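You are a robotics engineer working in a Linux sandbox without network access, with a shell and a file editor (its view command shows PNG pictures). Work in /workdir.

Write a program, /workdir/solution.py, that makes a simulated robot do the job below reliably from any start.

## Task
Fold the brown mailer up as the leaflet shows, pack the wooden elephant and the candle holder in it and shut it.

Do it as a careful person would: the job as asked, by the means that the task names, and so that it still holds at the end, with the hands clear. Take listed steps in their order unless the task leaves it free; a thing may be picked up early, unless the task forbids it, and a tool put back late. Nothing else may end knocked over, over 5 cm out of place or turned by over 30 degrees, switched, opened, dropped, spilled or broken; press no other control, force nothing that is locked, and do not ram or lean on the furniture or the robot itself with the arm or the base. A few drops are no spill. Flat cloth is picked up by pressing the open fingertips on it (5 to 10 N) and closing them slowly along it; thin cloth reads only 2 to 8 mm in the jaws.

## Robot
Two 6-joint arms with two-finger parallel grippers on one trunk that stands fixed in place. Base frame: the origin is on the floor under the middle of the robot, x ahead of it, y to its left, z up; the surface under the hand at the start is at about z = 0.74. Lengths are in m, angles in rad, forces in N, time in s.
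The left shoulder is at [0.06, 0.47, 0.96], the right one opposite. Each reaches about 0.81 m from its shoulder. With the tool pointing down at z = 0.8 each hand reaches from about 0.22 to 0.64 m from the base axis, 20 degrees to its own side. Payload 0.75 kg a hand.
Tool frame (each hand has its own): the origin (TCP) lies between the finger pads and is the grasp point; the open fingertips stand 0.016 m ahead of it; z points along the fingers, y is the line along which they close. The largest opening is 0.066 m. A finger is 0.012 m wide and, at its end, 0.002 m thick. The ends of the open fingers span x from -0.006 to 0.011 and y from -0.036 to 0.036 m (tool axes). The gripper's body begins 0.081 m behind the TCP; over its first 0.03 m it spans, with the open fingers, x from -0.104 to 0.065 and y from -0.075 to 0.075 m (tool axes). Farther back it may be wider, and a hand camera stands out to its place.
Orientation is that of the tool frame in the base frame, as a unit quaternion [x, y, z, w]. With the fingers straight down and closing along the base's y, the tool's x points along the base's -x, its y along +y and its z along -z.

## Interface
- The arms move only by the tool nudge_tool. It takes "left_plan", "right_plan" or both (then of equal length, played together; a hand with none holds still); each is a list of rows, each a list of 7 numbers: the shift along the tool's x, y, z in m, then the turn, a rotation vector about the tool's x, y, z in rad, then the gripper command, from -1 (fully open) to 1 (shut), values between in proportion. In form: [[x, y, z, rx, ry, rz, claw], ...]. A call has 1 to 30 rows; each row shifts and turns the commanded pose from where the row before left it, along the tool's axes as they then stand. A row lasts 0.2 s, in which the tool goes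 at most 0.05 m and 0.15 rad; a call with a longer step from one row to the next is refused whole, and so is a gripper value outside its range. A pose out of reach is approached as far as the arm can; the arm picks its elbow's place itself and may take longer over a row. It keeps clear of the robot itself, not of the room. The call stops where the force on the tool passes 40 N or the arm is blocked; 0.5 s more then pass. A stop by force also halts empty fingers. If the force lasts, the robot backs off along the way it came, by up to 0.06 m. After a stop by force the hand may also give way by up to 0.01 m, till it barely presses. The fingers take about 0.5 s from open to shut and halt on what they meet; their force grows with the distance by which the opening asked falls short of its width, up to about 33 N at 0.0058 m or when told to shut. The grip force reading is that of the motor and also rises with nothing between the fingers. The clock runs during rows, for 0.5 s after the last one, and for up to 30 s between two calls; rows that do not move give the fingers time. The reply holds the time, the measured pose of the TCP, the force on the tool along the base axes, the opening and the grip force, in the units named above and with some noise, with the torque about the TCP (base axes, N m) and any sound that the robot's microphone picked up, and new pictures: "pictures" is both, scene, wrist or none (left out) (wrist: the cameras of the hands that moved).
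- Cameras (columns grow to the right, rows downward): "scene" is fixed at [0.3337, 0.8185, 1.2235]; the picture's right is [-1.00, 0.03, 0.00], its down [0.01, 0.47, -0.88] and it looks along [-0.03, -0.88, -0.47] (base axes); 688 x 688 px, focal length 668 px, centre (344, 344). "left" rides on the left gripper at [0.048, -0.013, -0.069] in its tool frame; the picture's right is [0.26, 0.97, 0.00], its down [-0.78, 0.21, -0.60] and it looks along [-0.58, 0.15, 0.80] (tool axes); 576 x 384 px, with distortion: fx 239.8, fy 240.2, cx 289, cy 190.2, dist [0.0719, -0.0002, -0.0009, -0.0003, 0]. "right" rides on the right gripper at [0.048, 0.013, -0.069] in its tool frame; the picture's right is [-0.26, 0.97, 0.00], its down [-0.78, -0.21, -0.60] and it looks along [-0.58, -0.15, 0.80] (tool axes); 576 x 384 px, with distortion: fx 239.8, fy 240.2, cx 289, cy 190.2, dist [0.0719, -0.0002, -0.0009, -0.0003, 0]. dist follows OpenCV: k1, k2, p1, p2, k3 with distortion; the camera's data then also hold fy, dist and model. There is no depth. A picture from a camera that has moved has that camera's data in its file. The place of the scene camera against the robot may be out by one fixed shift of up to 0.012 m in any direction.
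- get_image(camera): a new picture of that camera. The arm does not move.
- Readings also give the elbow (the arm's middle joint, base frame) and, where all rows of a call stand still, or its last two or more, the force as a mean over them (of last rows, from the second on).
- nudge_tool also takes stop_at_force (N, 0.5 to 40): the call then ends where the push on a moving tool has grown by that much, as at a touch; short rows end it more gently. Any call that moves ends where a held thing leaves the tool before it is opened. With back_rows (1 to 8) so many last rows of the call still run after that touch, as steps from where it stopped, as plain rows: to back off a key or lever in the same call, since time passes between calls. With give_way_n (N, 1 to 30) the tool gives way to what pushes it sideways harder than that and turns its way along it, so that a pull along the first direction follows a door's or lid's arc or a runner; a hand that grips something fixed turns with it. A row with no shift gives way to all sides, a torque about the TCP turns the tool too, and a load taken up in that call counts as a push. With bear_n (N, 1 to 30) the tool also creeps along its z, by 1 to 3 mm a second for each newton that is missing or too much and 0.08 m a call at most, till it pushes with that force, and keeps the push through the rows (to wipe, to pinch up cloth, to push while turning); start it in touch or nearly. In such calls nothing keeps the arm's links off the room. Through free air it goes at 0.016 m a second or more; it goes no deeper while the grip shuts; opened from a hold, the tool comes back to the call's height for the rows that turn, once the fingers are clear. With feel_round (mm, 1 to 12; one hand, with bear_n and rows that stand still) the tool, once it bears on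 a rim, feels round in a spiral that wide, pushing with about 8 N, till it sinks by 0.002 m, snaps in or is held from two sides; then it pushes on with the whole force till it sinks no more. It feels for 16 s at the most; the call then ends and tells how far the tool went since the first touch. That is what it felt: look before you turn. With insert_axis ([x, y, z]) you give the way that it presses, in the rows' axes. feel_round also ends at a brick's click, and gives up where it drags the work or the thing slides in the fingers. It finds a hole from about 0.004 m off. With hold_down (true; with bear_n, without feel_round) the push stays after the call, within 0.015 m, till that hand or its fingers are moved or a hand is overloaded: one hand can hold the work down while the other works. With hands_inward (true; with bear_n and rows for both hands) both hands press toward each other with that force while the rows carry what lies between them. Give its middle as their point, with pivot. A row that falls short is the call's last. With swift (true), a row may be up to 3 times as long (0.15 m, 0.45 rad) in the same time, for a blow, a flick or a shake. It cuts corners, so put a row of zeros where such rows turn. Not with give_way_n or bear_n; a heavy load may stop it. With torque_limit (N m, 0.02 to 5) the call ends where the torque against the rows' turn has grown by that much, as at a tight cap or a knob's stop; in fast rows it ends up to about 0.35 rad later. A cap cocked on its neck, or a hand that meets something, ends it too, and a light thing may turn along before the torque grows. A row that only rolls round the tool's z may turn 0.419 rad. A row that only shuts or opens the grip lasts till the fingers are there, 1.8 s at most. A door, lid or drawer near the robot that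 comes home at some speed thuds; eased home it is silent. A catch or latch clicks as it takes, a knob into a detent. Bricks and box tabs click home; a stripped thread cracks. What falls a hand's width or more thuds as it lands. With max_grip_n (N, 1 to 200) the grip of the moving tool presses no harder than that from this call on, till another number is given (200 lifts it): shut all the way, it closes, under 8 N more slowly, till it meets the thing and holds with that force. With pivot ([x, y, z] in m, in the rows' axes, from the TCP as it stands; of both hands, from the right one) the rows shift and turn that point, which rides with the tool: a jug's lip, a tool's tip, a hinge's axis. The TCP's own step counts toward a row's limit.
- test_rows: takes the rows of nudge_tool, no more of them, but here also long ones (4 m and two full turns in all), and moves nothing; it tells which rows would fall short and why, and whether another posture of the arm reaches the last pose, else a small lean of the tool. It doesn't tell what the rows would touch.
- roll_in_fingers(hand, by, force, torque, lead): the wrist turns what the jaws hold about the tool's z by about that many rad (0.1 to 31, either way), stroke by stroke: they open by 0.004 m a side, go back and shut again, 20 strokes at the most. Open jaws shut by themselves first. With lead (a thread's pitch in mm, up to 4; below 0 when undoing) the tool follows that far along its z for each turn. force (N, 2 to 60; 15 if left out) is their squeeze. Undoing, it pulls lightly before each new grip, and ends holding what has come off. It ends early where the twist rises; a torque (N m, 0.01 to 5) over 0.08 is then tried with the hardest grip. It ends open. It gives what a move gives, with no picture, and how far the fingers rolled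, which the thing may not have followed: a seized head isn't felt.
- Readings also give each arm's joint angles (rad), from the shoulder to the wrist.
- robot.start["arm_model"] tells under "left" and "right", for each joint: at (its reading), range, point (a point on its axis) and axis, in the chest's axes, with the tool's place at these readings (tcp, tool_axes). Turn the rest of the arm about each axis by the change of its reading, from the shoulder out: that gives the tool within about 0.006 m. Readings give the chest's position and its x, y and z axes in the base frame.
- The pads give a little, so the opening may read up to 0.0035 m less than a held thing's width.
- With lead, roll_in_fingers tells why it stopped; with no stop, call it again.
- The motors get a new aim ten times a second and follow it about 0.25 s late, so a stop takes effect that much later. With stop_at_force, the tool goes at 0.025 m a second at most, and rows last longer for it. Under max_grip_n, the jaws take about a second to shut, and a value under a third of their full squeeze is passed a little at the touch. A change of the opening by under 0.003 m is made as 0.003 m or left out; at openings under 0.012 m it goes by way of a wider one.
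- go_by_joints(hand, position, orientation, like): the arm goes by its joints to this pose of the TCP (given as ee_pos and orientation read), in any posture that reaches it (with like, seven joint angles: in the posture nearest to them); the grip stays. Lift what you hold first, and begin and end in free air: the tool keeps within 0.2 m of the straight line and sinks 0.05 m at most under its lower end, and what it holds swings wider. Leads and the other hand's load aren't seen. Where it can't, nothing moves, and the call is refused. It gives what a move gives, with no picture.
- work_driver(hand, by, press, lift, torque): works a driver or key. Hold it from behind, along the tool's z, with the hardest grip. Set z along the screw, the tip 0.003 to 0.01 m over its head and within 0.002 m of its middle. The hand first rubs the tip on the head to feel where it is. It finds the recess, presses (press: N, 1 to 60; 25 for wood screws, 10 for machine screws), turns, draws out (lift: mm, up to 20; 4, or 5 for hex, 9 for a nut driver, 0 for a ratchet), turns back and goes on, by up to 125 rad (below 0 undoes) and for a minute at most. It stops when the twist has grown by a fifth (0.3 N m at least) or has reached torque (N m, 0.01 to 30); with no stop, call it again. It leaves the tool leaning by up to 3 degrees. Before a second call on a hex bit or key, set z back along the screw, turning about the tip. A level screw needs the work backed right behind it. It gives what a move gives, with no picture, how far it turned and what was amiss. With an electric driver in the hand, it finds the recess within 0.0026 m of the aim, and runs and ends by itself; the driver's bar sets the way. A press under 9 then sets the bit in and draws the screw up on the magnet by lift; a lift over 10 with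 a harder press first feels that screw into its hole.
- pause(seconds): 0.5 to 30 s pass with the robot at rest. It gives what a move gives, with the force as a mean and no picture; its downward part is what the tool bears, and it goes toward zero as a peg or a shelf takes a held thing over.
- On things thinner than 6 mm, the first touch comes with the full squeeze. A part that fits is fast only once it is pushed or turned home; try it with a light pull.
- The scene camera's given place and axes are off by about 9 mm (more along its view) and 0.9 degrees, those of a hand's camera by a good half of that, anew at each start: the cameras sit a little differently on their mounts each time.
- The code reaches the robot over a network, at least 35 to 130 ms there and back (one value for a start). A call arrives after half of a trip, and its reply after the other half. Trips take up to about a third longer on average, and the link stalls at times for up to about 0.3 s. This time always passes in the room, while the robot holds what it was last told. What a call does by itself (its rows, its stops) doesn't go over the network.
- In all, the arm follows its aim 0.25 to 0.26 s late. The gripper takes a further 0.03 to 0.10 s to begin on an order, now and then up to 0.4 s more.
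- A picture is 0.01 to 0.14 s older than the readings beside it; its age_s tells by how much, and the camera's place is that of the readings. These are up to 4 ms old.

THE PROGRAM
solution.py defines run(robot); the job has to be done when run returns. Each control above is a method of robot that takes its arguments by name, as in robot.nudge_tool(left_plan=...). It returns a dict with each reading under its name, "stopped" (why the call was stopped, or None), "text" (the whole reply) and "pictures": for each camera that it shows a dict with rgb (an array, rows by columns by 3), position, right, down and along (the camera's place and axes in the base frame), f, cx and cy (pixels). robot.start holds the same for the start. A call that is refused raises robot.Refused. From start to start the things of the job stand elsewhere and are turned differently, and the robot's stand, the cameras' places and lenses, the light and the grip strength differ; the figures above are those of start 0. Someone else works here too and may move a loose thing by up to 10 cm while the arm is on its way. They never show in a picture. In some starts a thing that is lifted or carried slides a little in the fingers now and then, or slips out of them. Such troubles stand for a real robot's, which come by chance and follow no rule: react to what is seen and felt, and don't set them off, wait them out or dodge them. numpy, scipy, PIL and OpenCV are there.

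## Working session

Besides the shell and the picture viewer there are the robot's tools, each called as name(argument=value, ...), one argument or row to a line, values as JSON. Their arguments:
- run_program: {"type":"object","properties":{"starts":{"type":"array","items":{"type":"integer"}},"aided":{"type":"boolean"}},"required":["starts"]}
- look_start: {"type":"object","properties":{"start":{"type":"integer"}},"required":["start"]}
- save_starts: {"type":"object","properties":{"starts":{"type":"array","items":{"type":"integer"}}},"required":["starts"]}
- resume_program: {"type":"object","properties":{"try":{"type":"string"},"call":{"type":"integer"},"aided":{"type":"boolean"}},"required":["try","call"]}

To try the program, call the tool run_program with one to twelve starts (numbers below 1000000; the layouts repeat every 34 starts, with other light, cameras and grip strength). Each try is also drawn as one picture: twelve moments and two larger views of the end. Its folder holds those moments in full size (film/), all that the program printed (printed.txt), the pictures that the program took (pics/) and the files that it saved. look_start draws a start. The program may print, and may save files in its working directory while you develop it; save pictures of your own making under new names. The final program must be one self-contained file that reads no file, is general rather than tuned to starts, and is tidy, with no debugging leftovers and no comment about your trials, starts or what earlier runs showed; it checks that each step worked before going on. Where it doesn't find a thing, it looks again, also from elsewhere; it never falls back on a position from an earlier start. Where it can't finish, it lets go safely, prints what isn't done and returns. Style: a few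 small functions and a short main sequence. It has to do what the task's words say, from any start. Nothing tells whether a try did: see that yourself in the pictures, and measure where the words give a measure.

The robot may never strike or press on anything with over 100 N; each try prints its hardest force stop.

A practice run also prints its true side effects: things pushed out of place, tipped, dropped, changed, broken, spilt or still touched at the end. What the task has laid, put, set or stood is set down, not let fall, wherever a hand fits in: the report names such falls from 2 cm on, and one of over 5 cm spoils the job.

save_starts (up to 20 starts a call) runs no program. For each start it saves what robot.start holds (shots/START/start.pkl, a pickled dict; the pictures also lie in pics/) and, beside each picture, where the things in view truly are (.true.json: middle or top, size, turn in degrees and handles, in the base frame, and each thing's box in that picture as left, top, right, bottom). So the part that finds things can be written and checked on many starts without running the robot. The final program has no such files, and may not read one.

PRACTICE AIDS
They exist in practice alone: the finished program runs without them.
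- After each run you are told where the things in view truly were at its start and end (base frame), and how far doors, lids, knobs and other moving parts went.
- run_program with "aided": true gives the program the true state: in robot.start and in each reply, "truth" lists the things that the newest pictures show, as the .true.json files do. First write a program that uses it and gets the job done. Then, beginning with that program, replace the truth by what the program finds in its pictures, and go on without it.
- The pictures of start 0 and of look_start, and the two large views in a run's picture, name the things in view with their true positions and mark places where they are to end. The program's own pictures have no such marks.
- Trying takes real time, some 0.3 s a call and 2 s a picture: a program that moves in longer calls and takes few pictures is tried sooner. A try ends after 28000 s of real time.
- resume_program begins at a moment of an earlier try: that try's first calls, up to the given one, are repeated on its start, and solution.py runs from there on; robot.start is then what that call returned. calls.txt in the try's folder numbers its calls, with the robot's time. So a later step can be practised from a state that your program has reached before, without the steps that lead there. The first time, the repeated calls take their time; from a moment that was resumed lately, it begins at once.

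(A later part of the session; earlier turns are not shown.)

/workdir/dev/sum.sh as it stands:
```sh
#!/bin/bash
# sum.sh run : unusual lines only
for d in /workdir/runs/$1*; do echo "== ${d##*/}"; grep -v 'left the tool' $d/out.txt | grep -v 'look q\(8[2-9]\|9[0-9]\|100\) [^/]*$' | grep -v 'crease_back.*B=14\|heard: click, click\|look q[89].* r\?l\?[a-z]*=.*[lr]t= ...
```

run_program(
  starts=[19,21,24,27,28,29,30,31,32,33],
  aided=true,
)

```text
start 19: the program ran to its end; ended at 1367 s after 809 calls; force stops 0; side effects: none; picture: runs/079_start19/film.png
truly, at the start (base frame, m): brown mailer middle [0.267, -0.023, 0.741], turned -125.0 degrees; wooden elephant middle [0.352, 0.285, 0.748], turned -19.0 degrees; brown mailer inside top [0.27, -0.025, 0.743], turned -125.0 degrees; candle holder middle [0.338, -0.356, 0.75], turned -96.0 degrees; brown mailer right lid wing middle [0.354, -0.21, 0.741], turned to 0.0 degrees (shut 90.0, open 0.0); brown mailer right back ear middle [0.273, -0.168, 0.741], turned to 0.0 degrees (shut 90.0, open 0.0); brown mailer lid middle [0.413, -0.124, 0.741], turned to -0.0 degrees (shut 90.0, open 0.0); brown mailer tuck flap middle [0.482, -0.172, 0.741], turned to -0.0 degrees (shut 90.0, open 0.0); brown mailer back wall middle [0.341, -0.074, 0.741], turned to -0.0 degrees (shut 90.0, open 0.0); brown mailer left front ear middle [0.261, 0.123, 0.741], turned to -0.0 degrees (shut 90.0, open 0.0); brown mailer left outer wall middle [0.338, 0.079, 0.741], turned to -0.0 degrees (shut 90.0, open 0.0); brown mailer left wall top middle [0.357, 0.107, 0.741], turned to 0.0 degrees (shut 90.0, open 0.0); brown mailer right outer wall middle [0.196, -0.124, 0.741], turned to -0.0 degrees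 (shut 90.0, open 0.0); brown mailer front wall middle [0.194, 0.028, 0.741], turned to 0.0 degrees (shut 90.0, open 0.0); brown mailer right wall top middle [0.177, -0.152, 0.741], turned to 0.0 degrees (shut 90.0, open 0.0); brown mailer left inner wall middle [0.376, 0.134, 0.741], turned to 0.0 degrees (shut 90.0, open 0.0)
truly, at the end (base frame, m): brown mailer middle [0.36, -0.011, 0.741], turned -90.0 degrees; brown mailer right wall top middle [0.36, -0.101, 0.803], turned to 87.4 degrees (shut 90.0, open 0.0); brown mailer left wall top middle [0.36, 0.08, 0.803], turned to 87.5 degrees (shut 90.0, open 0.0); brown mailer right outer wall middle [0.36, -0.104, 0.772], turned to 89.6 degrees (shut 90.0, open 0.0); brown mailer right inner wall middle [0.36, -0.097, 0.773], turned to 91.9 degrees (shut 90.0, open 0.0); brown mailer left lid wing middle [0.36, 0.071, 0.778], turned to 92.5 degrees (shut 90.0, open 0.0); brown mailer left outer wall middle [0.36, 0.083, 0.772], turned to 89.6 degrees (shut 90.0, open 0.0); brown mailer left inner wall middle [0.36, 0.076, 0.773], turned to 91.8 degrees (shut 90.0, open 0.0); brown mailer lid middle [0.36, -0.011, 0.8], turned to 91.5 degrees (shut 90.0, open 0.0); brown mailer back wall middle [0.418, -0.01, 0.772], turned to 90.8 degrees (shut 90.0, open 0.0); brown mailer front wall middle [0.3, -0.011, 0.772], turned to 89.3 degrees (shut 90.0, open 0.0)
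truly, parts that move: brown mailer right lid wing turns from 90 (shut) to 0 (open) degrees: 0 at the start, 0 to 160.1 on the way, 93.9 at the end; brown mailer right back ear turns from 90 (shut) to 0 (open) degrees: 0 at the start, -36.4 to 168.4 on the way, 89.5 at the end; brown mailer lid turns from 90 (shut) to 0 (open) degrees: -0 at the start, -0.4 to 91.5 on the way, 91.5 at the end; brown mailer tuck flap turns from 90 (shut) to 0 (open) degrees: -0 at the start, -0 to 120.3 on the way, 88.1 at the end; brown mailer back wall turns from 90 (shut) to 0 (open) degrees: -0 at the start, -0 to 150.7 on the way, 90.8 at the end; brown mailer left front ear turns from 90 (shut) to 0 (open) degrees: -0 at the start, -0 to 144.5 on the way, 89.5 at the end; brown mailer left outer wall turns from 90 (shut) to 0 (open) degrees: -0 at the start, -0 to 90.3 on the way, 89.6 at the end; brown mailer left wall top turns from 90 (shut) to 0 (open) degrees: 0 at the start, -0.1 to 91.9 on the way, 87.5 at the end
The mailer is folded, packed and shut.

start 21: the program ran to its end; ended at 1401 s after 803 calls; force stops 0; side effects: none; picture: runs/079_start21/film.png
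truly, at the start (base frame, m): brown mailer middle [0.339, -0.061, 0.741], turned -67.0 degrees; wooden elephant middle [0.398, 0.263, 0.748], turned -174.0 degrees; brown mailer inside top [0.343, -0.059, 0.743], turned -67.0 degrees; candle holder middle [0.431, -0.339, 0.75], turned -94.0 degrees; brown mailer left back ear middle [0.375, 0.081, 0.741], turned to 0.0 degrees (shut 90.0, open 0.0); brown mailer left outer wall middle [0.291, 0.053, 0.741], turned to -0.0 degrees (shut 90.0, open 0.0); brown mailer left wall top middle [0.278, 0.085, 0.741], turned to 0.0 degrees (shut 90.0, open 0.0); brown mailer left inner wall middle [0.265, 0.115, 0.741], turned to 0.0 degrees (shut 90.0, open 0.0); brown mailer back wall middle [0.422, -0.026, 0.741], turned to -0.0 degrees (shut 90.0, open 0.0); brown mailer left lid wing middle [0.463, 0.105, 0.741], turned to 0.0 degrees (shut 90.0, open 0.0); brown mailer left front ear middle [0.213, 0.012, 0.741], turned to -0.0 degrees (shut 90.0, open 0.0); brown mailer right front ear middle [0.304, -0.202, 0.741], turned to -0.0 degrees (shut 90.0, open 0.0); brown mailer right wall top middle [0.401, -0.206, 0.741], turned to 0.0 degrees (shut 90.0, open 0.0); brown mailer right inner wall middle [0.414, -0.237, 0.741], turned to 0.0 degrees (shut 90.0, open 0.0); brown mailer lid middle [0.503, 0.009, 0.741], turned to -0.0 degrees (shut 90.0, open 0.0); brown mailer right outer wall middle [0.388, -0.175, 0.741], turned to -0.0 degrees (shut 90.0, open 0.0)
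truly, at the end (base frame, m): brown mailer middle [0.359, -0.006, 0.741], turned -89.0 degrees; brown mailer right wall top middle [0.36, -0.096, 0.803], turned to 87.0 degrees (shut 90.0, open 0.0); brown mailer left wall top middle [0.357, 0.084, 0.803], turned to 87.1 degrees (shut 90.0, open 0.0); brown mailer right inner wall middle [0.36, -0.092, 0.773], turned to 92.3 degrees (shut 90.0, open 0.0); brown mailer left lid wing middle [0.358, 0.075, 0.778], turned to 92.3 degrees (shut 90.0, open 0.0); brown mailer left outer wall middle [0.357, 0.088, 0.772], turned to 89.6 degrees (shut 90.0, open 0.0); brown mailer left inner wall middle [0.358, 0.081, 0.773], turned to 92.2 degrees (shut 90.0, open 0.0); brown mailer lid middle [0.359, -0.006, 0.8], turned to 91.5 degrees (shut 90.0, open 0.0); brown mailer back wall middle [0.417, -0.005, 0.772], turned to 90.8 degrees (shut 90.0, open 0.0); brown mailer front wall middle [0.299, -0.006, 0.772], turned to 89.3 degrees (shut 90.0, open 0.0)
truly, parts that move: brown mailer left back ear turns from 90 (shut) to 0 (open) degrees: 0 at the start, -48.3 to 167.5 on the way, 89.5 at the end; brown mailer left outer wall turns from 90 (shut) to 0 (open) degrees: -0 at the start, -0 to 90.4 on the way, 89.6 at the end; brown mailer left wall top turns from 90 (shut) to 0 (open) degrees: 0 at the start, -0.1 to 93.5 on the way, 87.1 at the end; brown mailer left inner wall turns from 90 (shut) to 0 (open) degrees: 0 at the start, 0 to 110.5 on the way, 92.2 at the end; brown mailer back wall turns from 90 (shut) to 0 (open) degrees: -0 at the start, -0 to 154 on the way, 90.8 at the end; brown mailer left lid wing turns from 90 (shut) to 0 (open) degrees: 0 at the start, -16.8 to 157.3 on the way, 92.3 at the end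; brown mailer left front ear turns from 90 (shut) to 0 (open) degrees: -0 at the start, -0 to 149.5 on the way, 89.5 at the end; brown mailer right front ear turns from 90 (shut) to 0 (open) degrees: -0 at the start, -0 to 146.3 on the way, 89.5 at the end
The mailer is folded, packed and shut.

start 24: the program ran to its end; ended at 1312 s after 763 calls; force stops 0; side effects: none; picture: runs/079_start24/film.png
truly, at the start (base frame, m): brown mailer middle [0.272, -0.015, 0.741], turned -118.0 degrees; wooden elephant middle [0.354, 0.262, 0.748], turned -31.0 degrees; brown mailer inside top [0.276, -0.017, 0.743], turned -118.0 degrees; candle holder middle [0.3, -0.294, 0.75], turned -110.0 degrees; brown mailer left inner wall middle [0.361, 0.155, 0.741], turned to 0.0 degrees (shut 90.0, open 0.0); brown mailer left wall top middle [0.346, 0.125, 0.741], turned to 0.0 degrees (shut 90.0, open 0.0); brown mailer left outer wall middle [0.33, 0.095, 0.741], turned to -0.0 degrees (shut 90.0, open 0.0); brown mailer left back ear middle [0.404, 0.047, 0.741], turned to 0.0 degrees (shut 90.0, open 0.0); brown mailer left front ear middle [0.248, 0.129, 0.741], turned to -0.0 degrees (shut 90.0, open 0.0); brown mailer left lid wing middle [0.479, -0.005, 0.741], turned to 0.0 degrees (shut 90.0, open 0.0); brown mailer back wall middle [0.352, -0.056, 0.741], turned to -0.0 degrees (shut 90.0, open 0.0); brown mailer front wall middle [0.193, 0.027, 0.741], turned to 0.0 degrees (shut 90.0, open 0.0); brown mailer right back ear middle [0.297, -0.158, 0.741], turned to 0.0 degrees (shut 90.0, open 0.0); brown mailer right outer wall middle [0.215, -0.125, 0.741], turned to -0.0 degrees (shut 90.0, open 0.0); brown mailer right wall top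 middle [0.199, -0.155, 0.741], turned to 0.0 degrees (shut 90.0, open 0.0); brown mailer lid middle [0.43, -0.097, 0.741], turned to -0.0 degrees (shut 90.0, open 0.0)
truly, at the end (base frame, m): brown mailer middle [0.366, -0.008, 0.741], turned -90.0 degrees; brown mailer right wall top middle [0.367, -0.098, 0.803], turned to 87.8 degrees (shut 90.0, open 0.0); brown mailer left wall top middle [0.366, 0.082, 0.803], turned to 87.2 degrees (shut 90.0, open 0.0); brown mailer right inner wall middle [0.367, -0.094, 0.773], turned to 91.5 degrees (shut 90.0, open 0.0); brown mailer left lid wing middle [0.366, 0.072, 0.778], turned to 94.5 degrees (shut 90.0, open 0.0); brown mailer lid middle [0.367, -0.008, 0.8], turned to 91.5 degrees (shut 90.0, open 0.0); brown mailer left outer wall middle [0.366, 0.086, 0.772], turned to 89.6 degrees (shut 90.0, open 0.0); brown mailer left inner wall middle [0.366, 0.078, 0.773], turned to 92.1 degrees (shut 90.0, open 0.0); brown mailer back wall middle [0.425, -0.008, 0.772], turned to 90.8 degrees (shut 90.0, open 0.0); brown mailer front wall middle [0.307, -0.008, 0.772], turned to 89.4 degrees (shut 90.0, open 0.0)
truly, parts that move: brown mailer left inner wall turns from 90 (shut) to 0 (open) degrees: 0 at the start, 0 to 111.4 on the way, 92.1 at the end; brown mailer left wall top turns from 90 (shut) to 0 (open) degrees: 0 at the start, -0.1 to 97.8 on the way, 87.2 at the end; brown mailer left outer wall turns from 90 (shut) to 0 (open) degrees: -0 at the start, -0 to 90.4 on the way, 89.6 at the end; brown mailer left back ear turns from 90 (shut) to 0 (open) degrees: 0 at the start, -51.2 to 169.3 on the way, 89.5 at the end; brown mailer left front ear turns from 90 (shut) to 0 (open) degrees: -0 at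 the start, -0 to 149.1 on the way, 89.5 at the end; brown mailer left lid wing turns from 90 (shut) to 0 (open) degrees: 0 at the start, -18.9 to 161.3 on the way, 94.5 at the end; brown mailer back wall turns from 90 (shut) to 0 (open) degrees: -0 at the start, -0 to 154.9 on the way, 90.8 at the end; brown mailer front wall turns from 90 (shut) to 0 (open) degrees: 0 at the start, 0 to 94.8 on the way, 89.4 at the end
The mailer is folded, packed and shut.

start 27: the program ran to its end; ended at 1343 s after 772 calls; force stops 0; side effects: none; picture: runs/079_start27/film.png
truly, at the start (base frame, m): brown mailer middle [0.302, 0.108, 0.741], turned -63.0 degrees; wooden elephant middle [0.341, 0.414, 0.748], turned 55.0 degrees; brown mailer inside top [0.305, 0.109, 0.743], turned -63.0 degrees; candle holder middle [0.293, -0.225, 0.75], turned -61.0 degrees; brown mailer right wall top middle [0.373, -0.033, 0.741], turned to 0.0 degrees (shut 90.0, open 0.0); brown mailer right outer wall middle [0.358, -0.003, 0.741], turned to -0.0 degrees (shut 90.0, open 0.0); brown mailer right inner wall middle [0.388, -0.063, 0.741], turned to 0.0 degrees (shut 90.0, open 0.0); brown mailer right front ear middle [0.275, -0.036, 0.741], turned to -0.0 degrees (shut 90.0, open 0.0); brown mailer right back ear middle [0.433, 0.044, 0.741], turned to 0.0 degrees (shut 90.0, open 0.0); brown mailer front wall middle [0.222, 0.067, 0.741], turned to 0.0 degrees (shut 90.0, open 0.0); brown mailer back wall middle [0.382, 0.148, 0.741], turned to -0.0 degrees (shut 90.0, open 0.0); brown mailer right lid wing middle [0.508, 0.095, 0.741], turned to 0.0 degrees (shut 90.0, open 0.0); brown mailer left back ear middle [0.328, 0.251, 0.741], turned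 to 0.0 degrees (shut 90.0, open 0.0); brown mailer left inner wall middle [0.215, 0.278, 0.741], turned to 0.0 degrees (shut 90.0, open 0.0); brown mailer left wall top middle [0.23, 0.248, 0.741], turned to 0.0 degrees (shut 90.0, open 0.0); brown mailer left lid wing middle [0.413, 0.281, 0.741], turned to 0.0 degrees (shut 90.0, open 0.0)
truly, at the end (base frame, m): brown mailer middle [0.359, -0.015, 0.741], turned -91.0 degrees; brown mailer right wall top middle [0.358, -0.105, 0.803], turned to 88.0 degrees (shut 90.0, open 0.0); brown mailer left wall top middle [0.36, 0.075, 0.803], turned to 87.6 degrees (shut 90.0, open 0.0); brown mailer right inner wall middle [0.358, -0.101, 0.773], turned to 91.3 degrees (shut 90.0, open 0.0); brown mailer left lid wing middle [0.36, 0.066, 0.778], turned to 93.3 degrees (shut 90.0, open 0.0); brown mailer left outer wall middle [0.36, 0.078, 0.772], turned to 89.6 degrees (shut 90.0, open 0.0); brown mailer lid middle [0.359, -0.015, 0.8], turned to 91.5 degrees (shut 90.0, open 0.0); brown mailer left inner wall middle [0.36, 0.071, 0.773], turned to 91.8 degrees (shut 90.0, open 0.0); brown mailer back wall middle [0.417, -0.016, 0.772], turned to 90.8 degrees (shut 90.0, open 0.0); brown mailer front wall middle [0.299, -0.014, 0.772], turned to 89.3 degrees (shut 90.0, open 0.0); brown mailer tuck flap middle [0.303, -0.014, 0.771], turned to 88.1 degrees (shut 90.0, open 0.0); mailer leaflet middle [0.707, 0.123, 0.873], turned -108.0 degrees
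truly, parts that move: brown mailer right wall top turns from 90 (shut) to 0 (open) degrees: 0 at the start, -0.4 to 99.2 on the way, 88 at the end; brown mailer right outer wall turns from 90 (shut) to 0 (open) degrees: -0 at the start, -0 to 90.4 on the way, 89.5 at the end; brown mailer right inner wall turns from 90 (shut) to 0 (open) degrees: 0 at the start, 0 to 104.3 on the way, 91.3 at the end; brown mailer right front ear turns from 90 (shut) to 0 (open) degrees: -0 at the start, -0 to 148.5 on the way, 89.5 at the end; brown mailer right back ear turns from 90 (shut) to 0 (open) degrees: 0 at the start, -51.2 to 172 on the way, 89.5 at the end; brown mailer front wall turns from 90 (shut) to 0 (open) degrees: 0 at the start, 0 to 94.7 on the way, 89.3 at the end; brown mailer back wall turns from 90 (shut) to 0 (open) degrees: -0 at the start, -0 to 155 on the way, 90.8 at the end; brown mailer right lid wing turns from 90 (shut) to 0 (open) degrees: 0 at the start, -0.8 to 160 on the way, 93.8 at the end
The mailer is folded, packed and shut.

start 28: the program ran to its end; ended at 1328 s after 769 calls; force stops 0; side effects: none; picture: runs/079_start28/film.png
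truly, at the start (base frame, m): brown mailer middle [0.322, 0.067, 0.741], turned -72.0 degrees; wooden elephant middle [0.344, 0.346, 0.748], turned -146.0 degrees; brown mailer inside top [0.326, 0.068, 0.743], turned -72.0 degrees; candle holder middle [0.373, -0.289, 0.75], turned -112.0 degrees; brown mailer right inner wall middle [0.382, -0.115, 0.741], turned to 0.0 degrees (shut 90.0, open 0.0); brown mailer right wall top middle [0.371, -0.083, 0.741], turned to 0.0 degrees (shut 90.0, open 0.0); brown mailer right outer wall middle [0.361, -0.051, 0.741], turned to -0.0 degrees (shut 90.0, open 0.0); brown mailer right back ear middle [0.442, -0.016, 0.741], turned to 0.0 degrees (shut 90.0, open 0.0); brown mailer right front ear middle [0.274, -0.071, 0.741], turned to -0.0 degrees (shut 90.0, open 0.0); brown mailer right lid wing middle [0.524, 0.023, 0.741], turned to 0.0 degrees (shut 90.0, open 0.0); brown mailer back wall middle [0.407, 0.095, 0.741], turned to -0.0 degrees (shut 90.0, open 0.0); brown mailer front wall middle [0.237, 0.039, 0.741], turned to 0.0 degrees (shut 90.0, open 0.0); brown mailer left back ear middle [0.37, 0.205, 0.741], turned to 0.0 degrees (shut 90.0, open 0.0); brown mailer left wall top middle [0.273, 0.217, 0.741], turned to 0.0 degrees (shut 90.0, open 0.0); brown mailer left inner wall middle [0.263, 0.248, 0.741], turned to 0.0 degrees (shut 90.0, open 0.0); brown mailer left outer wall middle [0.284, 0.185, 0.741], turned to -0.0 degrees (shut 90.0, open 0.0)
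truly, at the end (base frame, m): brown mailer middle [0.371, -0.01, 0.741], turned -89.0 degrees; brown mailer right wall top middle [0.372, -0.1, 0.803], turned to 87.4 degrees (shut 90.0, open 0.0); brown mailer left wall top middle [0.369, 0.08, 0.803], turned to 87.1 degrees (shut 90.0, open 0.0); brown mailer right inner wall middle [0.372, -0.097, 0.773], turned to 91.9 degrees (shut 90.0, open 0.0); brown mailer left lid wing middle [0.37, 0.07, 0.778], turned to 94.3 degrees (shut 90.0, open 0.0); brown mailer left outer wall middle [0.369, 0.083, 0.772], turned to 89.6 degrees (shut 90.0, open 0.0); brown mailer left inner wall middle [0.369, 0.076, 0.773], turned to 92.2 degrees (shut 90.0, open 0.0); brown mailer lid middle [0.371, -0.01, 0.8], turned to 91.5 degrees (shut 90.0, open 0.0); brown mailer back wall middle [0.429, -0.01, 0.772], turned to 90.8 degrees (shut 90.0, open 0.0); brown mailer front wall middle [0.311, -0.011, 0.772], turned to 89.4 degrees (shut 90.0, open 0.0)
truly, parts that move: brown mailer right inner wall turns from 90 (shut) to 0 (open) degrees: 0 at the start, 0 to 110.6 on the way, 91.9 at the end; brown mailer right wall top turns from 90 (shut) to 0 (open) degrees: 0 at the start, -0.3 to 99.1 on the way, 87.4 at the end; brown mailer right outer wall turns from 90 (shut) to 0 (open) degrees: -0 at the start, -0 to 90.4 on the way, 89.6 at the end; brown mailer right back ear turns from 90 (shut) to 0 (open) degrees: 0 at the start, -58.7 to 172 on the way, 89.5 at the end; brown mailer right front ear turns from 90 (shut) to 0 (open) degrees: -0 at the start, -0 to 148.9 on the way, 89.5 at the end; brown mailer right lid wing turns from 90 (shut) to 0 (open) degrees: 0 at the start, -1 to 158.1 on the way, 92.9 at the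 end; brown mailer back wall turns from 90 (shut) to 0 (open) degrees: -0 at the start, -0 to 156.8 on the way, 90.8 at the end; brown mailer front wall turns from 90 (shut) to 0 (open) degrees: 0 at the start, 0 to 95 on the way, 89.4 at the end
The mailer is folded, packed and shut.

start 29: the program ran to its end; ended at 1344 s after 799 calls; force stops 0; side effects: none; picture: runs/079_start29/film.png
truly, at the start (base frame, m): brown mailer middle [0.323, -0.083, 0.741], turned -52.0 degrees; wooden elephant middle [0.359, 0.281, 0.748], turned -96.0 degrees; brown mailer inside top [0.327, -0.08, 0.743], turned -52.0 degrees; candle holder middle [0.365, -0.317, 0.75], turned -106.0 degrees; brown mailer right inner wall middle [0.441, -0.233, 0.741], turned to 0.0 degrees (shut 90.0, open 0.0); brown mailer right wall top middle [0.42, -0.207, 0.741], turned to 0.0 degrees (shut 90.0, open 0.0); brown mailer right front ear middle [0.325, -0.228, 0.741], turned to -0.0 degrees (shut 90.0, open 0.0); brown mailer left back ear middle [0.322, 0.063, 0.741], turned to 0.0 degrees (shut 90.0, open 0.0); brown mailer right outer wall middle [0.4, -0.18, 0.741], turned to -0.0 degrees (shut 90.0, open 0.0); brown mailer left lid wing middle [0.4, 0.11, 0.741], turned to 0.0 degrees (shut 90.0, open 0.0); brown mailer left wall top middle [0.226, 0.042, 0.741], turned to 0.0 degrees (shut 90.0, open 0.0); brown mailer left outer wall middle [0.247, 0.015, 0.741], turned to -0.0 degrees (shut 90.0, open 0.0); brown mailer left inner wall middle [0.206, 0.068, 0.741], turned to 0.0 degrees (shut 90.0, open 0.0); brown mailer back wall middle [0.394, -0.027, 0.741], turned to -0.0 degrees (shut 90.0, open 0.0); brown mailer lid middle [0.463, 0.026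, 0.741], turned to -0.0 degrees (shut 90.0, open 0.0); brown mailer right back ear middle [0.464, -0.12, 0.741], turned to 0.0 degrees (shut 90.0, open 0.0)
truly, at the end (base frame, m): brown mailer middle [0.356, -0.002, 0.741], turned -90.0 degrees; brown mailer right wall top middle [0.356, -0.093, 0.803], turned to 88.0 degrees (shut 90.0, open 0.0); brown mailer left wall top middle [0.355, 0.088, 0.803], turned to 87.7 degrees (shut 90.0, open 0.0); brown mailer right outer wall middle [0.356, -0.096, 0.772], turned to 89.5 degrees (shut 90.0, open 0.0); brown mailer right inner wall middle [0.356, -0.089, 0.773], turned to 91.3 degrees (shut 90.0, open 0.0); brown mailer left lid wing middle [0.356, 0.078, 0.778], turned to 94.6 degrees (shut 90.0, open 0.0); brown mailer left outer wall middle [0.355, 0.091, 0.772], turned to 89.6 degrees (shut 90.0, open 0.0); brown mailer lid middle [0.356, -0.002, 0.8], turned to 91.3 degrees (shut 90.0, open 0.0); brown mailer left inner wall middle [0.355, 0.084, 0.773], turned to 91.6 degrees (shut 90.0, open 0.0); brown mailer back wall middle [0.414, -0.002, 0.772], turned to 91.0 degrees (shut 90.0, open 0.0); brown mailer front wall middle [0.296, -0.003, 0.772], turned to 89.3 degrees (shut 90.0, open 0.0)
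truly, parts that move: brown mailer right inner wall turns from 90 (shut) to 0 (open) degrees: 0 at the start, 0 to 110.7 on the way, 91.3 at the end; brown mailer right wall top turns from 90 (shut) to 0 (open) degrees: 0 at the start, -0.4 to 99.1 on the way, 88 at the end; brown mailer right front ear turns from 90 (shut) to 0 (open) degrees: -0 at the start, -0 to 150.9 on the way, 89.5 at the end; brown mailer left back ear turns from 90 (shut) to 0 (open) degrees: 0 at the start, -50.7 to 167.2 on the way, 89.5 at the end; brown mailer right outer wall turns from 90 (shut) to 0 (open) degrees: -0 at the start, -0 to 90.5 on the way, 89.5 at the end; brown mailer left lid wing turns from 90 (shut) to 0 (open) degrees: 0 at the start, -21.5 to 161.3 on the way, 94.6 at the end; brown mailer left wall top turns from 90 (shut) to 0 (open) degrees: 0 at the start, -0.1 to 98.8 on the way, 87.7 at the end; brown mailer left outer wall turns from 90 (shut) to 0 (open) degrees: -0 at the start, -0 to 90.5 on the way, 89.6 at the end
The mailer is folded, packed and shut.

start 30: the program ran to its end; ended at 1260 s after 749 calls; force stops 1, the hardest at 44 N; side effects: none; picture: runs/079_start30/film.png
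truly, at the start (base frame, m): brown mailer middle [0.252, 0.003, 0.741], turned -89.0 degrees; wooden elephant middle [0.347, 0.401, 0.748], turned 133.0 degrees; brown mailer inside top [0.256, 0.003, 0.743], turned -89.0 degrees; candle holder middle [0.298, -0.265, 0.75], turned -75.0 degrees; brown mailer left back ear middle [0.339, 0.121, 0.741], turned to 0.0 degrees (shut 90.0, open 0.0); brown mailer left lid wing middle [0.429, 0.11, 0.741], turned to 0.0 degrees (shut 90.0, open 0.0); brown mailer left wall top middle [0.25, 0.161, 0.741], turned to 0.0 degrees (shut 90.0, open 0.0); brown mailer left inner wall middle [0.25, 0.195, 0.741], turned to 0.0 degrees (shut 90.0, open 0.0); brown mailer left outer wall middle [0.25, 0.127, 0.741], turned to -0.0 degrees (shut 90.0, open 0.0); brown mailer back wall middle [0.342, 0.004, 0.741], turned to -0.0 degrees (shut 90.0, open 0.0); brown mailer lid middle [0.429, 0.006, 0.741], turned to -0.0 degrees (shut 90.0, open 0.0); brown mailer tuck flap middle [0.514, 0.007, 0.741], turned to -0.0 degrees (shut 90.0, open 0.0); brown mailer left front ear middle [0.162, 0.118, 0.741], turned to -0.0 degrees (shut 90.0, open 0.0); brown mailer right outer wall middle [0.253, -0.121, 0.741], turned to -0.0 degrees (shut 90.0, open 0.0); brown mailer right back ear middle [0.342, -0.112, 0.741], turned to 0.0 degrees (shut 90.0, open 0.0); brown mailer right wall top middle [0.254, -0.154, 0.741], turned to 0.0 degrees (shut 90.0, open 0.0)
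truly, at the end (base frame, m): brown mailer middle [0.358, -0.01, 0.741], turned -90.0 degrees; brown mailer right wall top middle [0.358, -0.1, 0.803], turned to 87.8 degrees (shut 90.0, open 0.0); brown mailer left wall top middle [0.358, 0.08, 0.803], turned to 87.2 degrees (shut 90.0, open 0.0); brown mailer right inner wall middle [0.358, -0.096, 0.773], turned to 91.5 degrees (shut 90.0, open 0.0); brown mailer left lid wing middle [0.359, 0.07, 0.778], turned to 94.6 degrees (shut 90.0, open 0.0); brown mailer left outer wall middle [0.358, 0.084, 0.772], turned to 89.6 degrees (shut 90.0, open 0.0); brown mailer left inner wall middle [0.358, 0.077, 0.773], turned to 92.2 degrees (shut 90.0, open 0.0); brown mailer lid middle [0.359, -0.01, 0.8], turned to 91.5 degrees (shut 90.0, open 0.0); brown mailer back wall middle [0.416, -0.01, 0.772], turned to 90.8 degrees (shut 90.0, open 0.0); brown mailer front wall middle [0.299, -0.01, 0.772], turned to 89.3 degrees (shut 90.0, open 0.0)
truly, parts that move: brown mailer left back ear turns from 90 (shut) to 0 (open) degrees: 0 at the start, -41.1 to 168.2 on the way, 89.5 at the end; brown mailer left lid wing turns from 90 (shut) to 0 (open) degrees: 0 at the start, -19.9 to 161.3 on the way, 94.6 at the end; brown mailer left wall top turns from 90 (shut) to 0 (open) degrees: 0 at the start, -0.1 to 94.4 on the way, 87.2 at the end; brown mailer left inner wall turns from 90 (shut) to 0 (open) degrees: 0 at the start, 0 to 110.6 on the way, 92.2 at the end; brown mailer left outer wall turns from 90 (shut) to 0 (open) degrees: -0 at the start, -0 to 90.4 on the way, 89.6 at the end; brown mailer back wall turns from 90 (shut) to 0 (open) degrees: -0 at the start, -0 to 152 on the way, 90.8 at the end; brown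 mailer lid turns from 90 (shut) to 0 (open) degrees: -0 at the start, -0.5 to 91.5 on the way, 91.5 at the end; brown mailer tuck flap turns from 90 (shut) to 0 (open) degrees: -0 at the start, -0 to 122.2 on the way, 88.1 at the end
set the candle holder aside: stopped in row 8 (right hand): the force on the tool passed its limit at 44 N (the readings are from after the stop); the commanded pose is now the measured one
The mailer is folded, packed and shut.

start 31: the program ran to its end; ended at 1147 s after 670 calls; force stops 0; side effects: none; picture: runs/079_start31/film.png
truly, at the start (base frame, m): brown mailer middle [0.309, 0.039, 0.741], turned -74.0 degrees; wooden elephant middle [0.398, 0.346, 0.748], turned -159.0 degrees; brown mailer inside top [0.313, 0.04, 0.743], turned -74.0 degrees; candle holder middle [0.346, -0.274, 0.75], turned -100.0 degrees; brown mailer left back ear middle [0.362, 0.175, 0.741], turned to 0.0 degrees (shut 90.0, open 0.0); brown mailer left lid wing middle [0.452, 0.188, 0.741], turned to 0.0 degrees (shut 90.0, open 0.0); brown mailer right wall top middle [0.352, -0.113, 0.741], turned to 0.0 degrees (shut 90.0, open 0.0); brown mailer right inner wall middle [0.361, -0.145, 0.741], turned to 0.0 degrees (shut 90.0, open 0.0); brown mailer right outer wall middle [0.343, -0.081, 0.741], turned to -0.0 degrees (shut 90.0, open 0.0); brown mailer left outer wall middle [0.275, 0.158, 0.741], turned to -0.0 degrees (shut 90.0, open 0.0); brown mailer back wall middle [0.395, 0.063, 0.741], turned to -0.0 degrees (shut 90.0, open 0.0); brown mailer left wall top middle [0.266, 0.191, 0.741], turned to 0.0 degrees (shut 90.0, open 0.0); brown mailer right front ear middle [0.256, -0.097, 0.741], turned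 to -0.0 degrees (shut 90.0, open 0.0); brown mailer lid middle [0.48, 0.087, 0.741], turned to -0.0 degrees (shut 90.0, open 0.0); brown mailer left inner wall middle [0.257, 0.223, 0.741], turned to 0.0 degrees (shut 90.0, open 0.0); brown mailer right back ear middle [0.425, -0.049, 0.741], turned to 0.0 degrees (shut 90.0, open 0.0)
truly, at the end (base frame, m): brown mailer middle [0.392, 0.005, 0.741], turned -89.0 degrees; wooden elephant middle [0.321, 0.442, 0.748], turned -157.0 degrees; brown mailer inside top [0.396, 0.005, 0.743], turned -89.0 degrees; candle holder middle [0.306, -0.455, 0.75], turned -100.0 degrees; brown mailer left lid wing middle [0.454, 0.11, 0.861], turned to -2.2 degrees (shut 90.0, open 0.0); brown mailer tuck flap middle [0.456, 0.005, 0.944], turned to 0.0 degrees (shut 90.0, open 0.0); brown mailer left wall top middle [0.391, 0.095, 0.803], turned to 87.8 degrees (shut 90.0, open 0.0); brown mailer right inner wall middle [0.394, -0.176, 0.773], turned to -0.1 degrees (shut 90.0, open 0.0); brown mailer right lid wing middle [0.455, -0.099, 0.861], turned to 0.1 degrees (shut 90.0, open 0.0); brown mailer left outer wall middle [0.391, 0.098, 0.772], turned to 89.5 degrees (shut 90.0, open 0.0); brown mailer left inner wall middle [0.391, 0.091, 0.773], turned to 91.5 degrees (shut 90.0, open 0.0); brown mailer lid middle [0.454, 0.005, 0.86], turned to 0.1 degrees (shut 90.0, open 0.0); brown mailer right wall top middle [0.394, -0.152, 0.751], turned to 36.1 degrees (shut 90.0, open 0.0); brown mailer right front ear middle [0.359, -0.093, 0.771], turned to 72.7 degrees (shut 90.0, open 0.0); brown mailer right outer wall middle [0.393, -0.119, 0.745], turned to 6.5 degrees (shut 90.0, open 0.0); brown mailer right back ear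 middle [0.427, -0.082, 0.771], turned to 96.2 degrees (shut 90.0, open 0.0)
truly, parts that move: brown mailer left back ear turns from 90 (shut) to 0 (open) degrees: 0 at the start, -45.8 to 154.8 on the way, 89.5 at the end; brown mailer left lid wing turns from 90 (shut) to 0 (open) degrees: 0 at the start, -17.4 to 43.8 on the way, -2.2 at the end; brown mailer right wall top turns from 90 (shut) to 0 (open) degrees: 0 at the start, -0.4 to 70.9 on the way, 36.1 at the end; brown mailer right inner wall turns from 90 (shut) to 0 (open) degrees: 0 at the start, -1.2 to 13.2 on the way, -0.1 at the end; brown mailer right outer wall turns from 90 (shut) to 0 (open) degrees: -0 at the start, -0 to 6.5 on the way, 6.5 at the end; brown mailer left outer wall turns from 90 (shut) to 0 (open) degrees: -0 at the start, -0 to 90.4 on the way, 89.5 at the end; brown mailer back wall turns from 90 (shut) to 0 (open) degrees: -0 at the start, -0 to 153.4 on the way, 88.5 at the end; brown mailer left wall top turns from 90 (shut) to 0 (open) degrees: 0 at the start, -0.1 to 90.7 on the way, 87.8 at the end
Not done: raise the right outer wall, and all that follows it.

start 32: the program ran to its end; ended at 1408 s after 822 calls; force stops 0; side effects: none; picture: runs/079_start32/film.png
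truly, at the start (base frame, m): brown mailer middle [0.311, -0.021, 0.741], turned -106.0 degrees; wooden elephant middle [0.354, 0.294, 0.748], turned 11.0 degrees; brown mailer inside top [0.315, -0.022, 0.743], turned -106.0 degrees; candle holder middle [0.355, -0.293, 0.75], turned -60.0 degrees; brown mailer left wall top middle [0.354, 0.131, 0.741], turned to 0.0 degrees (shut 90.0, open 0.0); brown mailer left outer wall middle [0.344, 0.098, 0.741], turned to -0.0 degrees (shut 90.0, open 0.0); brown mailer left inner wall middle [0.363, 0.163, 0.741], turned to 0.0 degrees (shut 90.0, open 0.0); brown mailer right back ear middle [0.364, -0.157, 0.741], turned to 0.0 degrees (shut 90.0, open 0.0); brown mailer right outer wall middle [0.277, -0.141, 0.741], turned to -0.0 degrees (shut 90.0, open 0.0); brown mailer left front ear middle [0.257, 0.114, 0.741], turned to -0.0 degrees (shut 90.0, open 0.0); brown mailer right wall top middle [0.268, -0.173, 0.741], turned to 0.0 degrees (shut 90.0, open 0.0); brown mailer back wall middle [0.397, -0.045, 0.741], turned to -0.0 degrees (shut 90.0, open 0.0); brown mailer right inner wall middle [0.259, -0.205, 0.741], turned to 0.0 degrees (shut 90.0, open 0.0); brown mailer left back ear middle [0.427, 0.067, 0.741], turned to 0.0 degrees (shut 90.0, open 0.0); brown mailer right front ear middle [0.194, -0.109, 0.741], turned to -0.0 degrees (shut 90.0, open 0.0); brown mailer right lid wing middle [0.454, -0.17, 0.741], turned to 0.0 degrees (shut 90.0, open 0.0)
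truly, at the end (base frame, m): brown mailer middle [0.36, -0.013, 0.741], turned -89.0 degrees; brown mailer right wall top middle [0.361, -0.103, 0.803], turned to 87.8 degrees (shut 90.0, open 0.0); brown mailer left wall top middle [0.359, 0.077, 0.803], turned to 87.3 degrees (shut 90.0, open 0.0); brown mailer right inner wall middle [0.361, -0.099, 0.773], turned to 91.5 degrees (shut 90.0, open 0.0); brown mailer lid middle [0.36, -0.013, 0.8], turned to 91.5 degrees (shut 90.0, open 0.0); brown mailer left lid wing middle [0.36, 0.068, 0.778], turned to 93.2 degrees (shut 90.0, open 0.0); brown mailer left outer wall middle [0.359, 0.081, 0.772], turned to 89.6 degrees (shut 90.0, open 0.0); brown mailer left inner wall middle [0.359, 0.073, 0.773], turned to 92.1 degrees (shut 90.0, open 0.0); brown mailer back wall middle [0.418, -0.012, 0.772], turned to 90.8 degrees (shut 90.0, open 0.0); brown mailer front wall middle [0.3, -0.014, 0.772], turned to 89.3 degrees (shut 90.0, open 0.0)
truly, parts that move: brown mailer left wall top turns from 90 (shut) to 0 (open) degrees: 0 at the start, -0.1 to 98.5 on the way, 87.3 at the end; brown mailer left outer wall turns from 90 (shut) to 0 (open) degrees: -0 at the start, -0 to 90.4 on the way, 89.6 at the end; brown mailer left inner wall turns from 90 (shut) to 0 (open) degrees: 0 at the start, 0 to 108.9 on the way, 92.1 at the end; brown mailer right back ear turns from 90 (shut) to 0 (open) degrees: 0 at the start, -53.5 to 169.9 on the way, 89.5 at the end; brown mailer right outer wall turns from 90 (shut) to 0 (open) degrees: -0 at the start, -0 to 90.4 on the way, 89.6 at the end; brown mailer left front ear turns from 90 (shut) to 0 (open) degrees: -0 at the start, -0 to 148.9 on the way, 89.5 at the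 end; brown mailer right wall top turns from 90 (shut) to 0 (open) degrees: 0 at the start, -0.4 to 99.2 on the way, 87.8 at the end; brown mailer back wall turns from 90 (shut) to 0 (open) degrees: -0 at the start, -0 to 155.6 on the way, 90.8 at the end
The mailer is folded, packed and shut.

start 33: the program ran to its end; ended at 1408 s after 809 calls; force stops 0; side effects: none; picture: runs/079_start33/film.png
truly, at the start (base frame, m): brown mailer middle [0.295, 0.107, 0.741], turned -119.0 degrees; wooden elephant middle [0.325, 0.387, 0.748], turned -67.0 degrees; brown mailer inside top [0.299, 0.106, 0.743], turned -119.0 degrees; candle holder middle [0.323, -0.242, 0.75], turned -67.0 degrees; brown mailer right back ear middle [0.317, -0.037, 0.741], turned to 0.0 degrees (shut 90.0, open 0.0); brown mailer right lid wing middle [0.402, -0.07, 0.741], turned to 0.0 degrees (shut 90.0, open 0.0); brown mailer left inner wall middle [0.386, 0.275, 0.741], turned to 0.0 degrees (shut 90.0, open 0.0); brown mailer left wall top middle [0.371, 0.246, 0.741], turned to 0.0 degrees (shut 90.0, open 0.0); brown mailer right outer wall middle [0.236, -0.001, 0.741], turned to -0.0 degrees (shut 90.0, open 0.0); brown mailer back wall middle [0.374, 0.065, 0.741], turned to -0.0 degrees (shut 90.0, open 0.0); brown mailer lid middle [0.451, 0.023, 0.741], turned to -0.0 degrees (shut 90.0, open 0.0); brown mailer right wall top middle [0.22, -0.031, 0.741], turned to 0.0 degrees (shut 90.0, open 0.0); brown mailer left outer wall middle [0.354, 0.216, 0.741], turned to -0.0 degrees (shut 90.0, open 0.0); brown mailer right inner wall middle [0.204, -0.06, 0.741], turned to 0.0 degrees (shut 90.0, open 0.0); brown mailer left front ear middle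 [0.273, 0.252, 0.741], turned to -0.0 degrees (shut 90.0, open 0.0); brown mailer tuck flap middle [0.525, -0.018, 0.741], turned to -0.0 degrees (shut 90.0, open 0.0)
truly, at the end (base frame, m): brown mailer middle [0.367, -0.013, 0.741], turned -90.0 degrees; brown mailer right wall top middle [0.366, -0.103, 0.803], turned to 87.2 degrees (shut 90.0, open 0.0); brown mailer left wall top middle [0.368, 0.078, 0.803], turned to 88.0 degrees (shut 90.0, open 0.0); brown mailer right inner wall middle [0.366, -0.099, 0.773], turned to 92.1 degrees (shut 90.0, open 0.0); brown mailer lid middle [0.368, -0.013, 0.8], turned to 91.5 degrees (shut 90.0, open 0.0); brown mailer left lid wing middle [0.368, 0.068, 0.778], turned to 92.7 degrees (shut 90.0, open 0.0); brown mailer left outer wall middle [0.368, 0.081, 0.772], turned to 89.5 degrees (shut 90.0, open 0.0); brown mailer left inner wall middle [0.368, 0.074, 0.773], turned to 91.3 degrees (shut 90.0, open 0.0); brown mailer back wall middle [0.426, -0.013, 0.772], turned to 90.8 degrees (shut 90.0, open 0.0); brown mailer front wall middle [0.308, -0.012, 0.772], turned to 89.3 degrees (shut 90.0, open 0.0); mailer leaflet middle [0.703, 0.089, 0.873], turned -101.0 degrees
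truly, parts that move: brown mailer right back ear turns from 90 (shut) to 0 (open) degrees: 0 at the start, -40.9 to 171.6 on the way, 89.5 at the end; brown mailer right lid wing turns from 90 (shut) to 0 (open) degrees: 0 at the start, 0 to 159.9 on the way, 93.7 at the end; brown mailer left inner wall turns from 90 (shut) to 0 (open) degrees: 0 at the start, 0 to 111.1 on the way, 91.3 at the end; brown mailer left wall top turns from 90 (shut) to 0 (open) degrees: 0 at the start, -0.1 to 97.7 on the way, 88 at the end; brown mailer right outer wall turns from 90 (shut) to 0 (open) degrees: -0 at the start, -0 to 90.4 on the way, 89.6 at the end; brown mailer back wall turns from 90 (shut) to 0 (open) degrees: -0 at the start, -0 to 152 on the way, 90.8 at the end; brown mailer lid turns from 90 (shut) to 0 (open) degrees: -0 at the start, -0.6 to 91.5 on the way, 91.5 at the end; brown mailer right wall top turns from 90 (shut) to 0 (open) degrees: 0 at the start, -0.3 to 99.1 on the way, 87.2 at the end
The mailer is folded, packed and shut.
```

```bash
cd /workdir; dev/sum.sh 079
```

```text
== 079_start19
cal [0.98] [271.3 -21.7 -35.1] warp [ 4.5  0.6 -0.3] [-0.1  0.4 -0.   0.6 -1.8  2.9] [-1.3  0.5  0.2  3.  -0.4 -2.9]
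#809 look q87 363 -10 0   lid=87/92 tk=78/88
== 079_start21
cal [0.98] [341.3 -64.6  22.7] warp [ 2.1 -3.8 -0.3] [-1.1 -0.2 -0.3  4.8 -0.9 -2.2] [ 0.   0.4 -0.  -1.6 -0.   0.3]
#376 fold_ear:1041 |r e[  9 -13  -2] F[ -7 -22  10] w0  || F=93 rfe=32
#531 look q93 384 -1 -1   lo=90 lt=90 li=96/92
#599 look q91 385 2 1   ro=82 rt=100/87 ri=87/92
#803 look q88 360 -10 0   lid=85/92 tk=81/88
== 079_start24
cal [0.98] [268.5 -16.9 -27.8] warp [-3.9 -2.3 -0.2] [-0.5  0.3 -0.5  2.3  0.9 -1.2] [-0.1 -0.2  0.1 -0.8  1.3  1.7]
#490 look q89 388 1 -1   lo=90 lt=90 li=97/92
#763 look q89 362 -11 0   lid=85/92 tk=80/88
== 079_start27
cal [0.98] [302.9 107.4  27. ] warp [ 1.5 -0.   0.1] [-0.   0.1  0.2 -0.4 -0.8  0.8] [-0.2  0.3  0.6  0.5 -0.9 -2.6]
#733 look q89 363 -1 -1 E[1 2 0]  lw=91/93
#772 look q87 360 -14 -1   lid=85/92 tk=80/88
== 079_start28
cal [0.98] [317.5  65.2  17.8] warp [-5.  -1.8 -0.3] [-0.6 -0.1 -0.3  2.6  0.6 -1.7] [-0.9  0.4 -0.2  2.   2.6 -2.9]
#562 look q89 384 3 1   ro=82 rt=68/87 ri=119/92
#769 look q87 365 -12 0   lid=86/92 tk=79/88
== 079_start29
cal [0.98] [323.9 -85.5  37.9] warp [ 0.6 -3.   0. ] [-0.3 -0.1  0.3  0.2  0.2  4.1] [ 1.4 -0.1 -0.7 -5.  -0.1  1.3]
#799 look q90 355 -5 0   lid=86/91 tk=79/88
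== 079_start30
cal [0.98] [255.5   3.2   0.8] warp [3.5 0.1 0.1] [-1.3  0.1  0.3  3.1 -0.6  1.2] [-0.7 -0.1 -0.1  2.  -1.3  2. ]
#80 lower:1125 |r e[ 2  1 18] F[-2  0  6] w66 stopped in row 8 (right hand): the force on the tool passed its limit at 44 N (the readings are from after the || 
>> set the candle holder aside: stopped in row 8 (right hand): the force on the tool passed its limit at 44 N (the readings are from after the stop); the commanded pose is now the measured one
#749 look q86 361 -9 0   lid=87/92 tk=77/88
== 079_start31
cal [0.98] [305.7  42.9  16.5] warp [-2.8  4.4  0.7] [ 0.5  0.1  0.3 -4.   2.4  4.2] [ 0.7  0.1 -0.3 -0.2 -0.6  0.5]
#493 look q97 384 -3 0  tilt 4 F=88/85 rfe=84/75
#507 look q98 381 -3 1  tilt 2 B=85/88 lw=-2 rfe=84/70
#525 look q91 381 -7 0   lo=48 lt=47 li=5/15 rfe=84/70
#532 roll_side:1104 |l e[ 2  6 -1] F[  4 -13  -4] w18 |r e[ -4  -6 -13] F[4 5 2] w2  || 
#549 look q93 380 -6 0   lo=90 lt=90 li=96/91 rfe=84/70
#562 look q92 380 -7 0   F=90 rfe=84/70
#576 look q96 387 0 0   F=90 rfe=84/70
#594 look q97 386 2 0   rfe=84/72 ro=5 rt=23
#612 look q97 386 5 0   rfe=84/72 ro=5 rt=26
#630 look q97 386 4 0   rfe=84/72 ro=6
#648 look q97 386 3 0   rfe=84/73 ro=5
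#666 look q98 390 10 1   rfe=84/73 ro=6 rt=33
>> Not done: raise the right outer wall, and all that follows it.
== 079_start32
cal [0.89] [313.6 -19.8 -15.4] warp [2.7 1.4 0.3] [-0.6  0.4 -0.1  0.9 -0.2  4. ] [-0.4 -0.2 -0.1  2.1 -1.5 -0.5]
#525 look q56,89 385 -4 0   lo=50 lt=47
#822 look q89 362 -11 1   lid=85/92 tk=80/88
== 079_start33
cal [0.98] [289.6 107.2 -28.2] warp [-4.8  0.   0.4] [-1.8  0.6 -0.3  4.5  3.9 -2.3] [ 0.6 -0.3  0.2 -0.5 -0.6 -1.8]
#809 look q91 362 -13 0   lid=87/92 tk=78/88
```

```bash
cd /workdir; grep 'raise_side\|look q\|hold_front' runs/079_start31/all.txt | sed -n '/raise_side/,$p' | cut -c1-200 | head -70
```

```text
#508 raise_side:1077  || 
#509 raise_side:1077  || 
#510 raise_side:1078 |r e[-1 -1  0] F[-2 -2 -6] w2  || F=72 B=83
#511 raise_side:1079 |l e[-1  1  0] F[-5  4  4] w66  || 
#512 raise_side:1080 |r e[-4 -3 -8] F[3 3 4] w2  || F=86 lo=4
#513 raise_side:1081 |l e[ 1  1 -1] F[-7  6  4] w66  || lfe=89 lo=84 lt=6 li=6
#514 raise_side:1082 |l e[ 1 -1  5] F[-4  6  6] w65  || lo=90 lt=68 li=34
#515 raise_side:1083  || li=31
#516 raise_side:1084 |l e[ 0  1 -2] F[ 7 -3 -7] w66  || lfe=86 lo=50 lt=38 li=15
#517 raise_side:1085  || 
#525 look q91 381 -7 0   lo=48 lt=47 li=5/15 rfe=84/70
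#549 look q93 380 -6 0   lo=90 lt=90 li=96/91 rfe=84/70
#562 look q92 380 -7 0   F=90 rfe=84/70
#563 hold_front:868  || 
#564 hold_front:868  || 
#565 hold_front:868 |l e[ 1 -2  0] F[-4  8  0] w26  || 
#566 hold_front:869 |l e[-1 -1  0] F[ 1 -2  3] w26  || 
#567 hold_front:874 |l e[ 0 -1  0] F[ 3 -3  3] w2  || 
#568 hold_front:879 |l e[ 0 -3  7] F[ 2 -1 18] w2  || 
#569 hold_front:881 |l e[ 1 -2  0] F[-1  0 10] w2  || 
#576 look q96 387 0 0   F=90 rfe=84/70
#577 raise_side:1077  || 
#578 raise_side:1077  || 
#579 raise_side:1078 |l e[0 1 0] F[-1  0 -7] w2  || 
#580 raise_side:1079 |r e[-3  0  0] F[-7 -4  5] w66  || 
#581 raise_side:1080 |l e[-1  1  0] F[ 0 -1 15] w2  || ro=5
#582 raise_side:1081 |r e[-2 -2 -1] F[-7 -6  4] w66  || 
#583 raise_side:1082 |r e[0 0 1] F[-2 -4  4] w66  || 
#584 raise_side:1083  || 
#585 raise_side:1084 |r e[0 2 0] F[ 8  3 -8] w66  || rt=28
#586 raise_side:1085  || 
#594 look q97 386 2 0   rfe=84/72 ro=5 rt=23
#595 raise_side:1077  || 
#596 raise_side:1077  || 
#597 raise_side:1078 |l e[ 0  3 -1] F[-1  2 -6] w2  || 
#598 raise_side:1079 |r e[-2  1 -1] F[-7 -3  5] w66  || 
#599 raise_side:1080 |l e[-1  3  0] F[-1  3 16] w2  || 
#600 raise_side:1081 |r e[ 0  0 -1] F[-7 -6  3] w66  || 
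#601 raise_side:1082 |r e[1 1 0] F[-2 -4  3] w66  || 
#602 raise_side:1083  || 
#603 raise_side:1084 |r e[ 0 -1  0] F[ 8  3 -6] w66  || 
#604 raise_side:1085  || 
#612 look q97 386 5 0   rfe=84/72 ro=5 rt=26
#613 raise_side:1077  || 
#614 raise_side:1077  || 
#615 raise_side:1078 |l e[0 3 0] F[-1  1 -6] w2  || 
#616 raise_side:1079 |r e[-1  1  1] F[-6 -4  6] w66  || 
#617 raise_side:1080 |l e[-1  2 -1] F[-1  2 14] w2  || 
#618 raise_side:1081 |r e[-1 -1 -1] F[-8 -5  3] w66  || 
#619 raise_side:1082 |r e[-1 -1 -1] F[-4 -7  6] w66  || 
#620 raise_side:1083  || 
#621 raise_side:1084 |r e[0 0 0] F[ 7  3 -8] w66  || 
#622 raise_side:1085  || 
#630 look q97 386 4 0   rfe=84/72 ro=6
#631 raise_side:1077  || 
#632 raise_side:1077  || 
#633 raise_side:1078 |l e[0 1 0] F[-1  1 -7] w2  || 
#634 raise_side:1079 |r e[-1 -1  0] F[-7 -4  5] w66  || 
#635 raise_side:1080 |l e[-1  2 -1] F[ 2 -2 14] w2  || 
#636 raise_side:1081 |r e[ 0 -1 -1] F[-8 -5  2] w66  || rfe=73
#637 raise_side:1082 |r e[1 0 1] F[-2 -5  4] w66  || 
#638 raise_side:1083  || 
#639 raise_side:1084 |r e[1 1 0] F[ 8  3 -7] w66  || rt=31
#640 raise_side:1085  || 
#648 look q97 386 3 0   rfe=84/73 ro=5
#649 raise_side:1077  || 
#650 raise_side:1077  || 
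#651 raise_side:1078 |l e[ 1  3 -2] F[-1  1 -6] w2  || 
#652 raise_side:1079 |r e[0 1 8] F[-8 -7 16] w66  || rt=71 ri=13
#653 raise_side:1080 |l e[ 2  8 -1] F[-3 10 17] w2  || ro=0
```

```bash
cd /workdir; grep -v 'look:702\|^#[0-9]* [a-z_]*:[0-9]*  || $' runs/079_start31/all.txt | sed -n '/raise_front:1017/,/#508/p' | cut -c1-200; echo; sed -n '/#526/,/#562/p' runs/079_start31/all.txt | grep -v 'look:702' | cut -c1-200
```

```text
#526 roll_side:1100  || 
#527 roll_side:1100  || 
#528 roll_side:1101 |l e[-2  1  0] F[-6  3  5] w62  || 
#529 roll_side:1102 |l e[-5 -3  3] F[-4  8  3] w40  || lfe=90 lo=90 lt=88 li=62
#530 roll_side:1102 |l e[-3 -2  0] F[-5  8  4] w34  || lt=91 li=65
#531 roll_side:1104 |l e[ 2  5 -1] F[ 0 -2  1] w16 stopped in row 4 (left hand): the held thing left the tool; the commanded pose is now the measured one || lt=74 li=106
#532 roll_side:1104 |l e[ 2  6 -1] F[  4 -13  -4] w18 |r e[ -4  -6 -13] F[4 5 2] w2  || 
#533 roll_side:1106 |l e[ 0  2 -1] F[ 2 -5 -1] w8  || 
#534 roll_side:1107 |l e[ 0  2 -1] F[ 4 -8  0] w9  || 
#535 roll_side:1108 |l e[-1  1 -1] F[-4  9 14] w9  || lt=79 li=101
#536 roll_side:1109 |l e[ 0  4 -2] F[ 5 -8 -6] w23  || 
#537 roll_side:1110 |l e[-3  3 -3] F[-5  4  4] w0  || 
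#538 roll_side:1111 |l e[-3  2 -3] F[-6  7 25] w0 heard: click, click || B=87 lt=89 li=91
#539 roll_side:1112 |l e[-1  3 -2] F[ 8 -6 -6] w0  || 
#540 roll_side:1113  || 
#549 look q93 380 -6 0   lo=90 lt=90 li=96/91 rfe=84/70
#550 let_go:892 |r e[-3 -3 -4] F[ 7 10 -3] w23  || 
#551 let_go:893  || 
```

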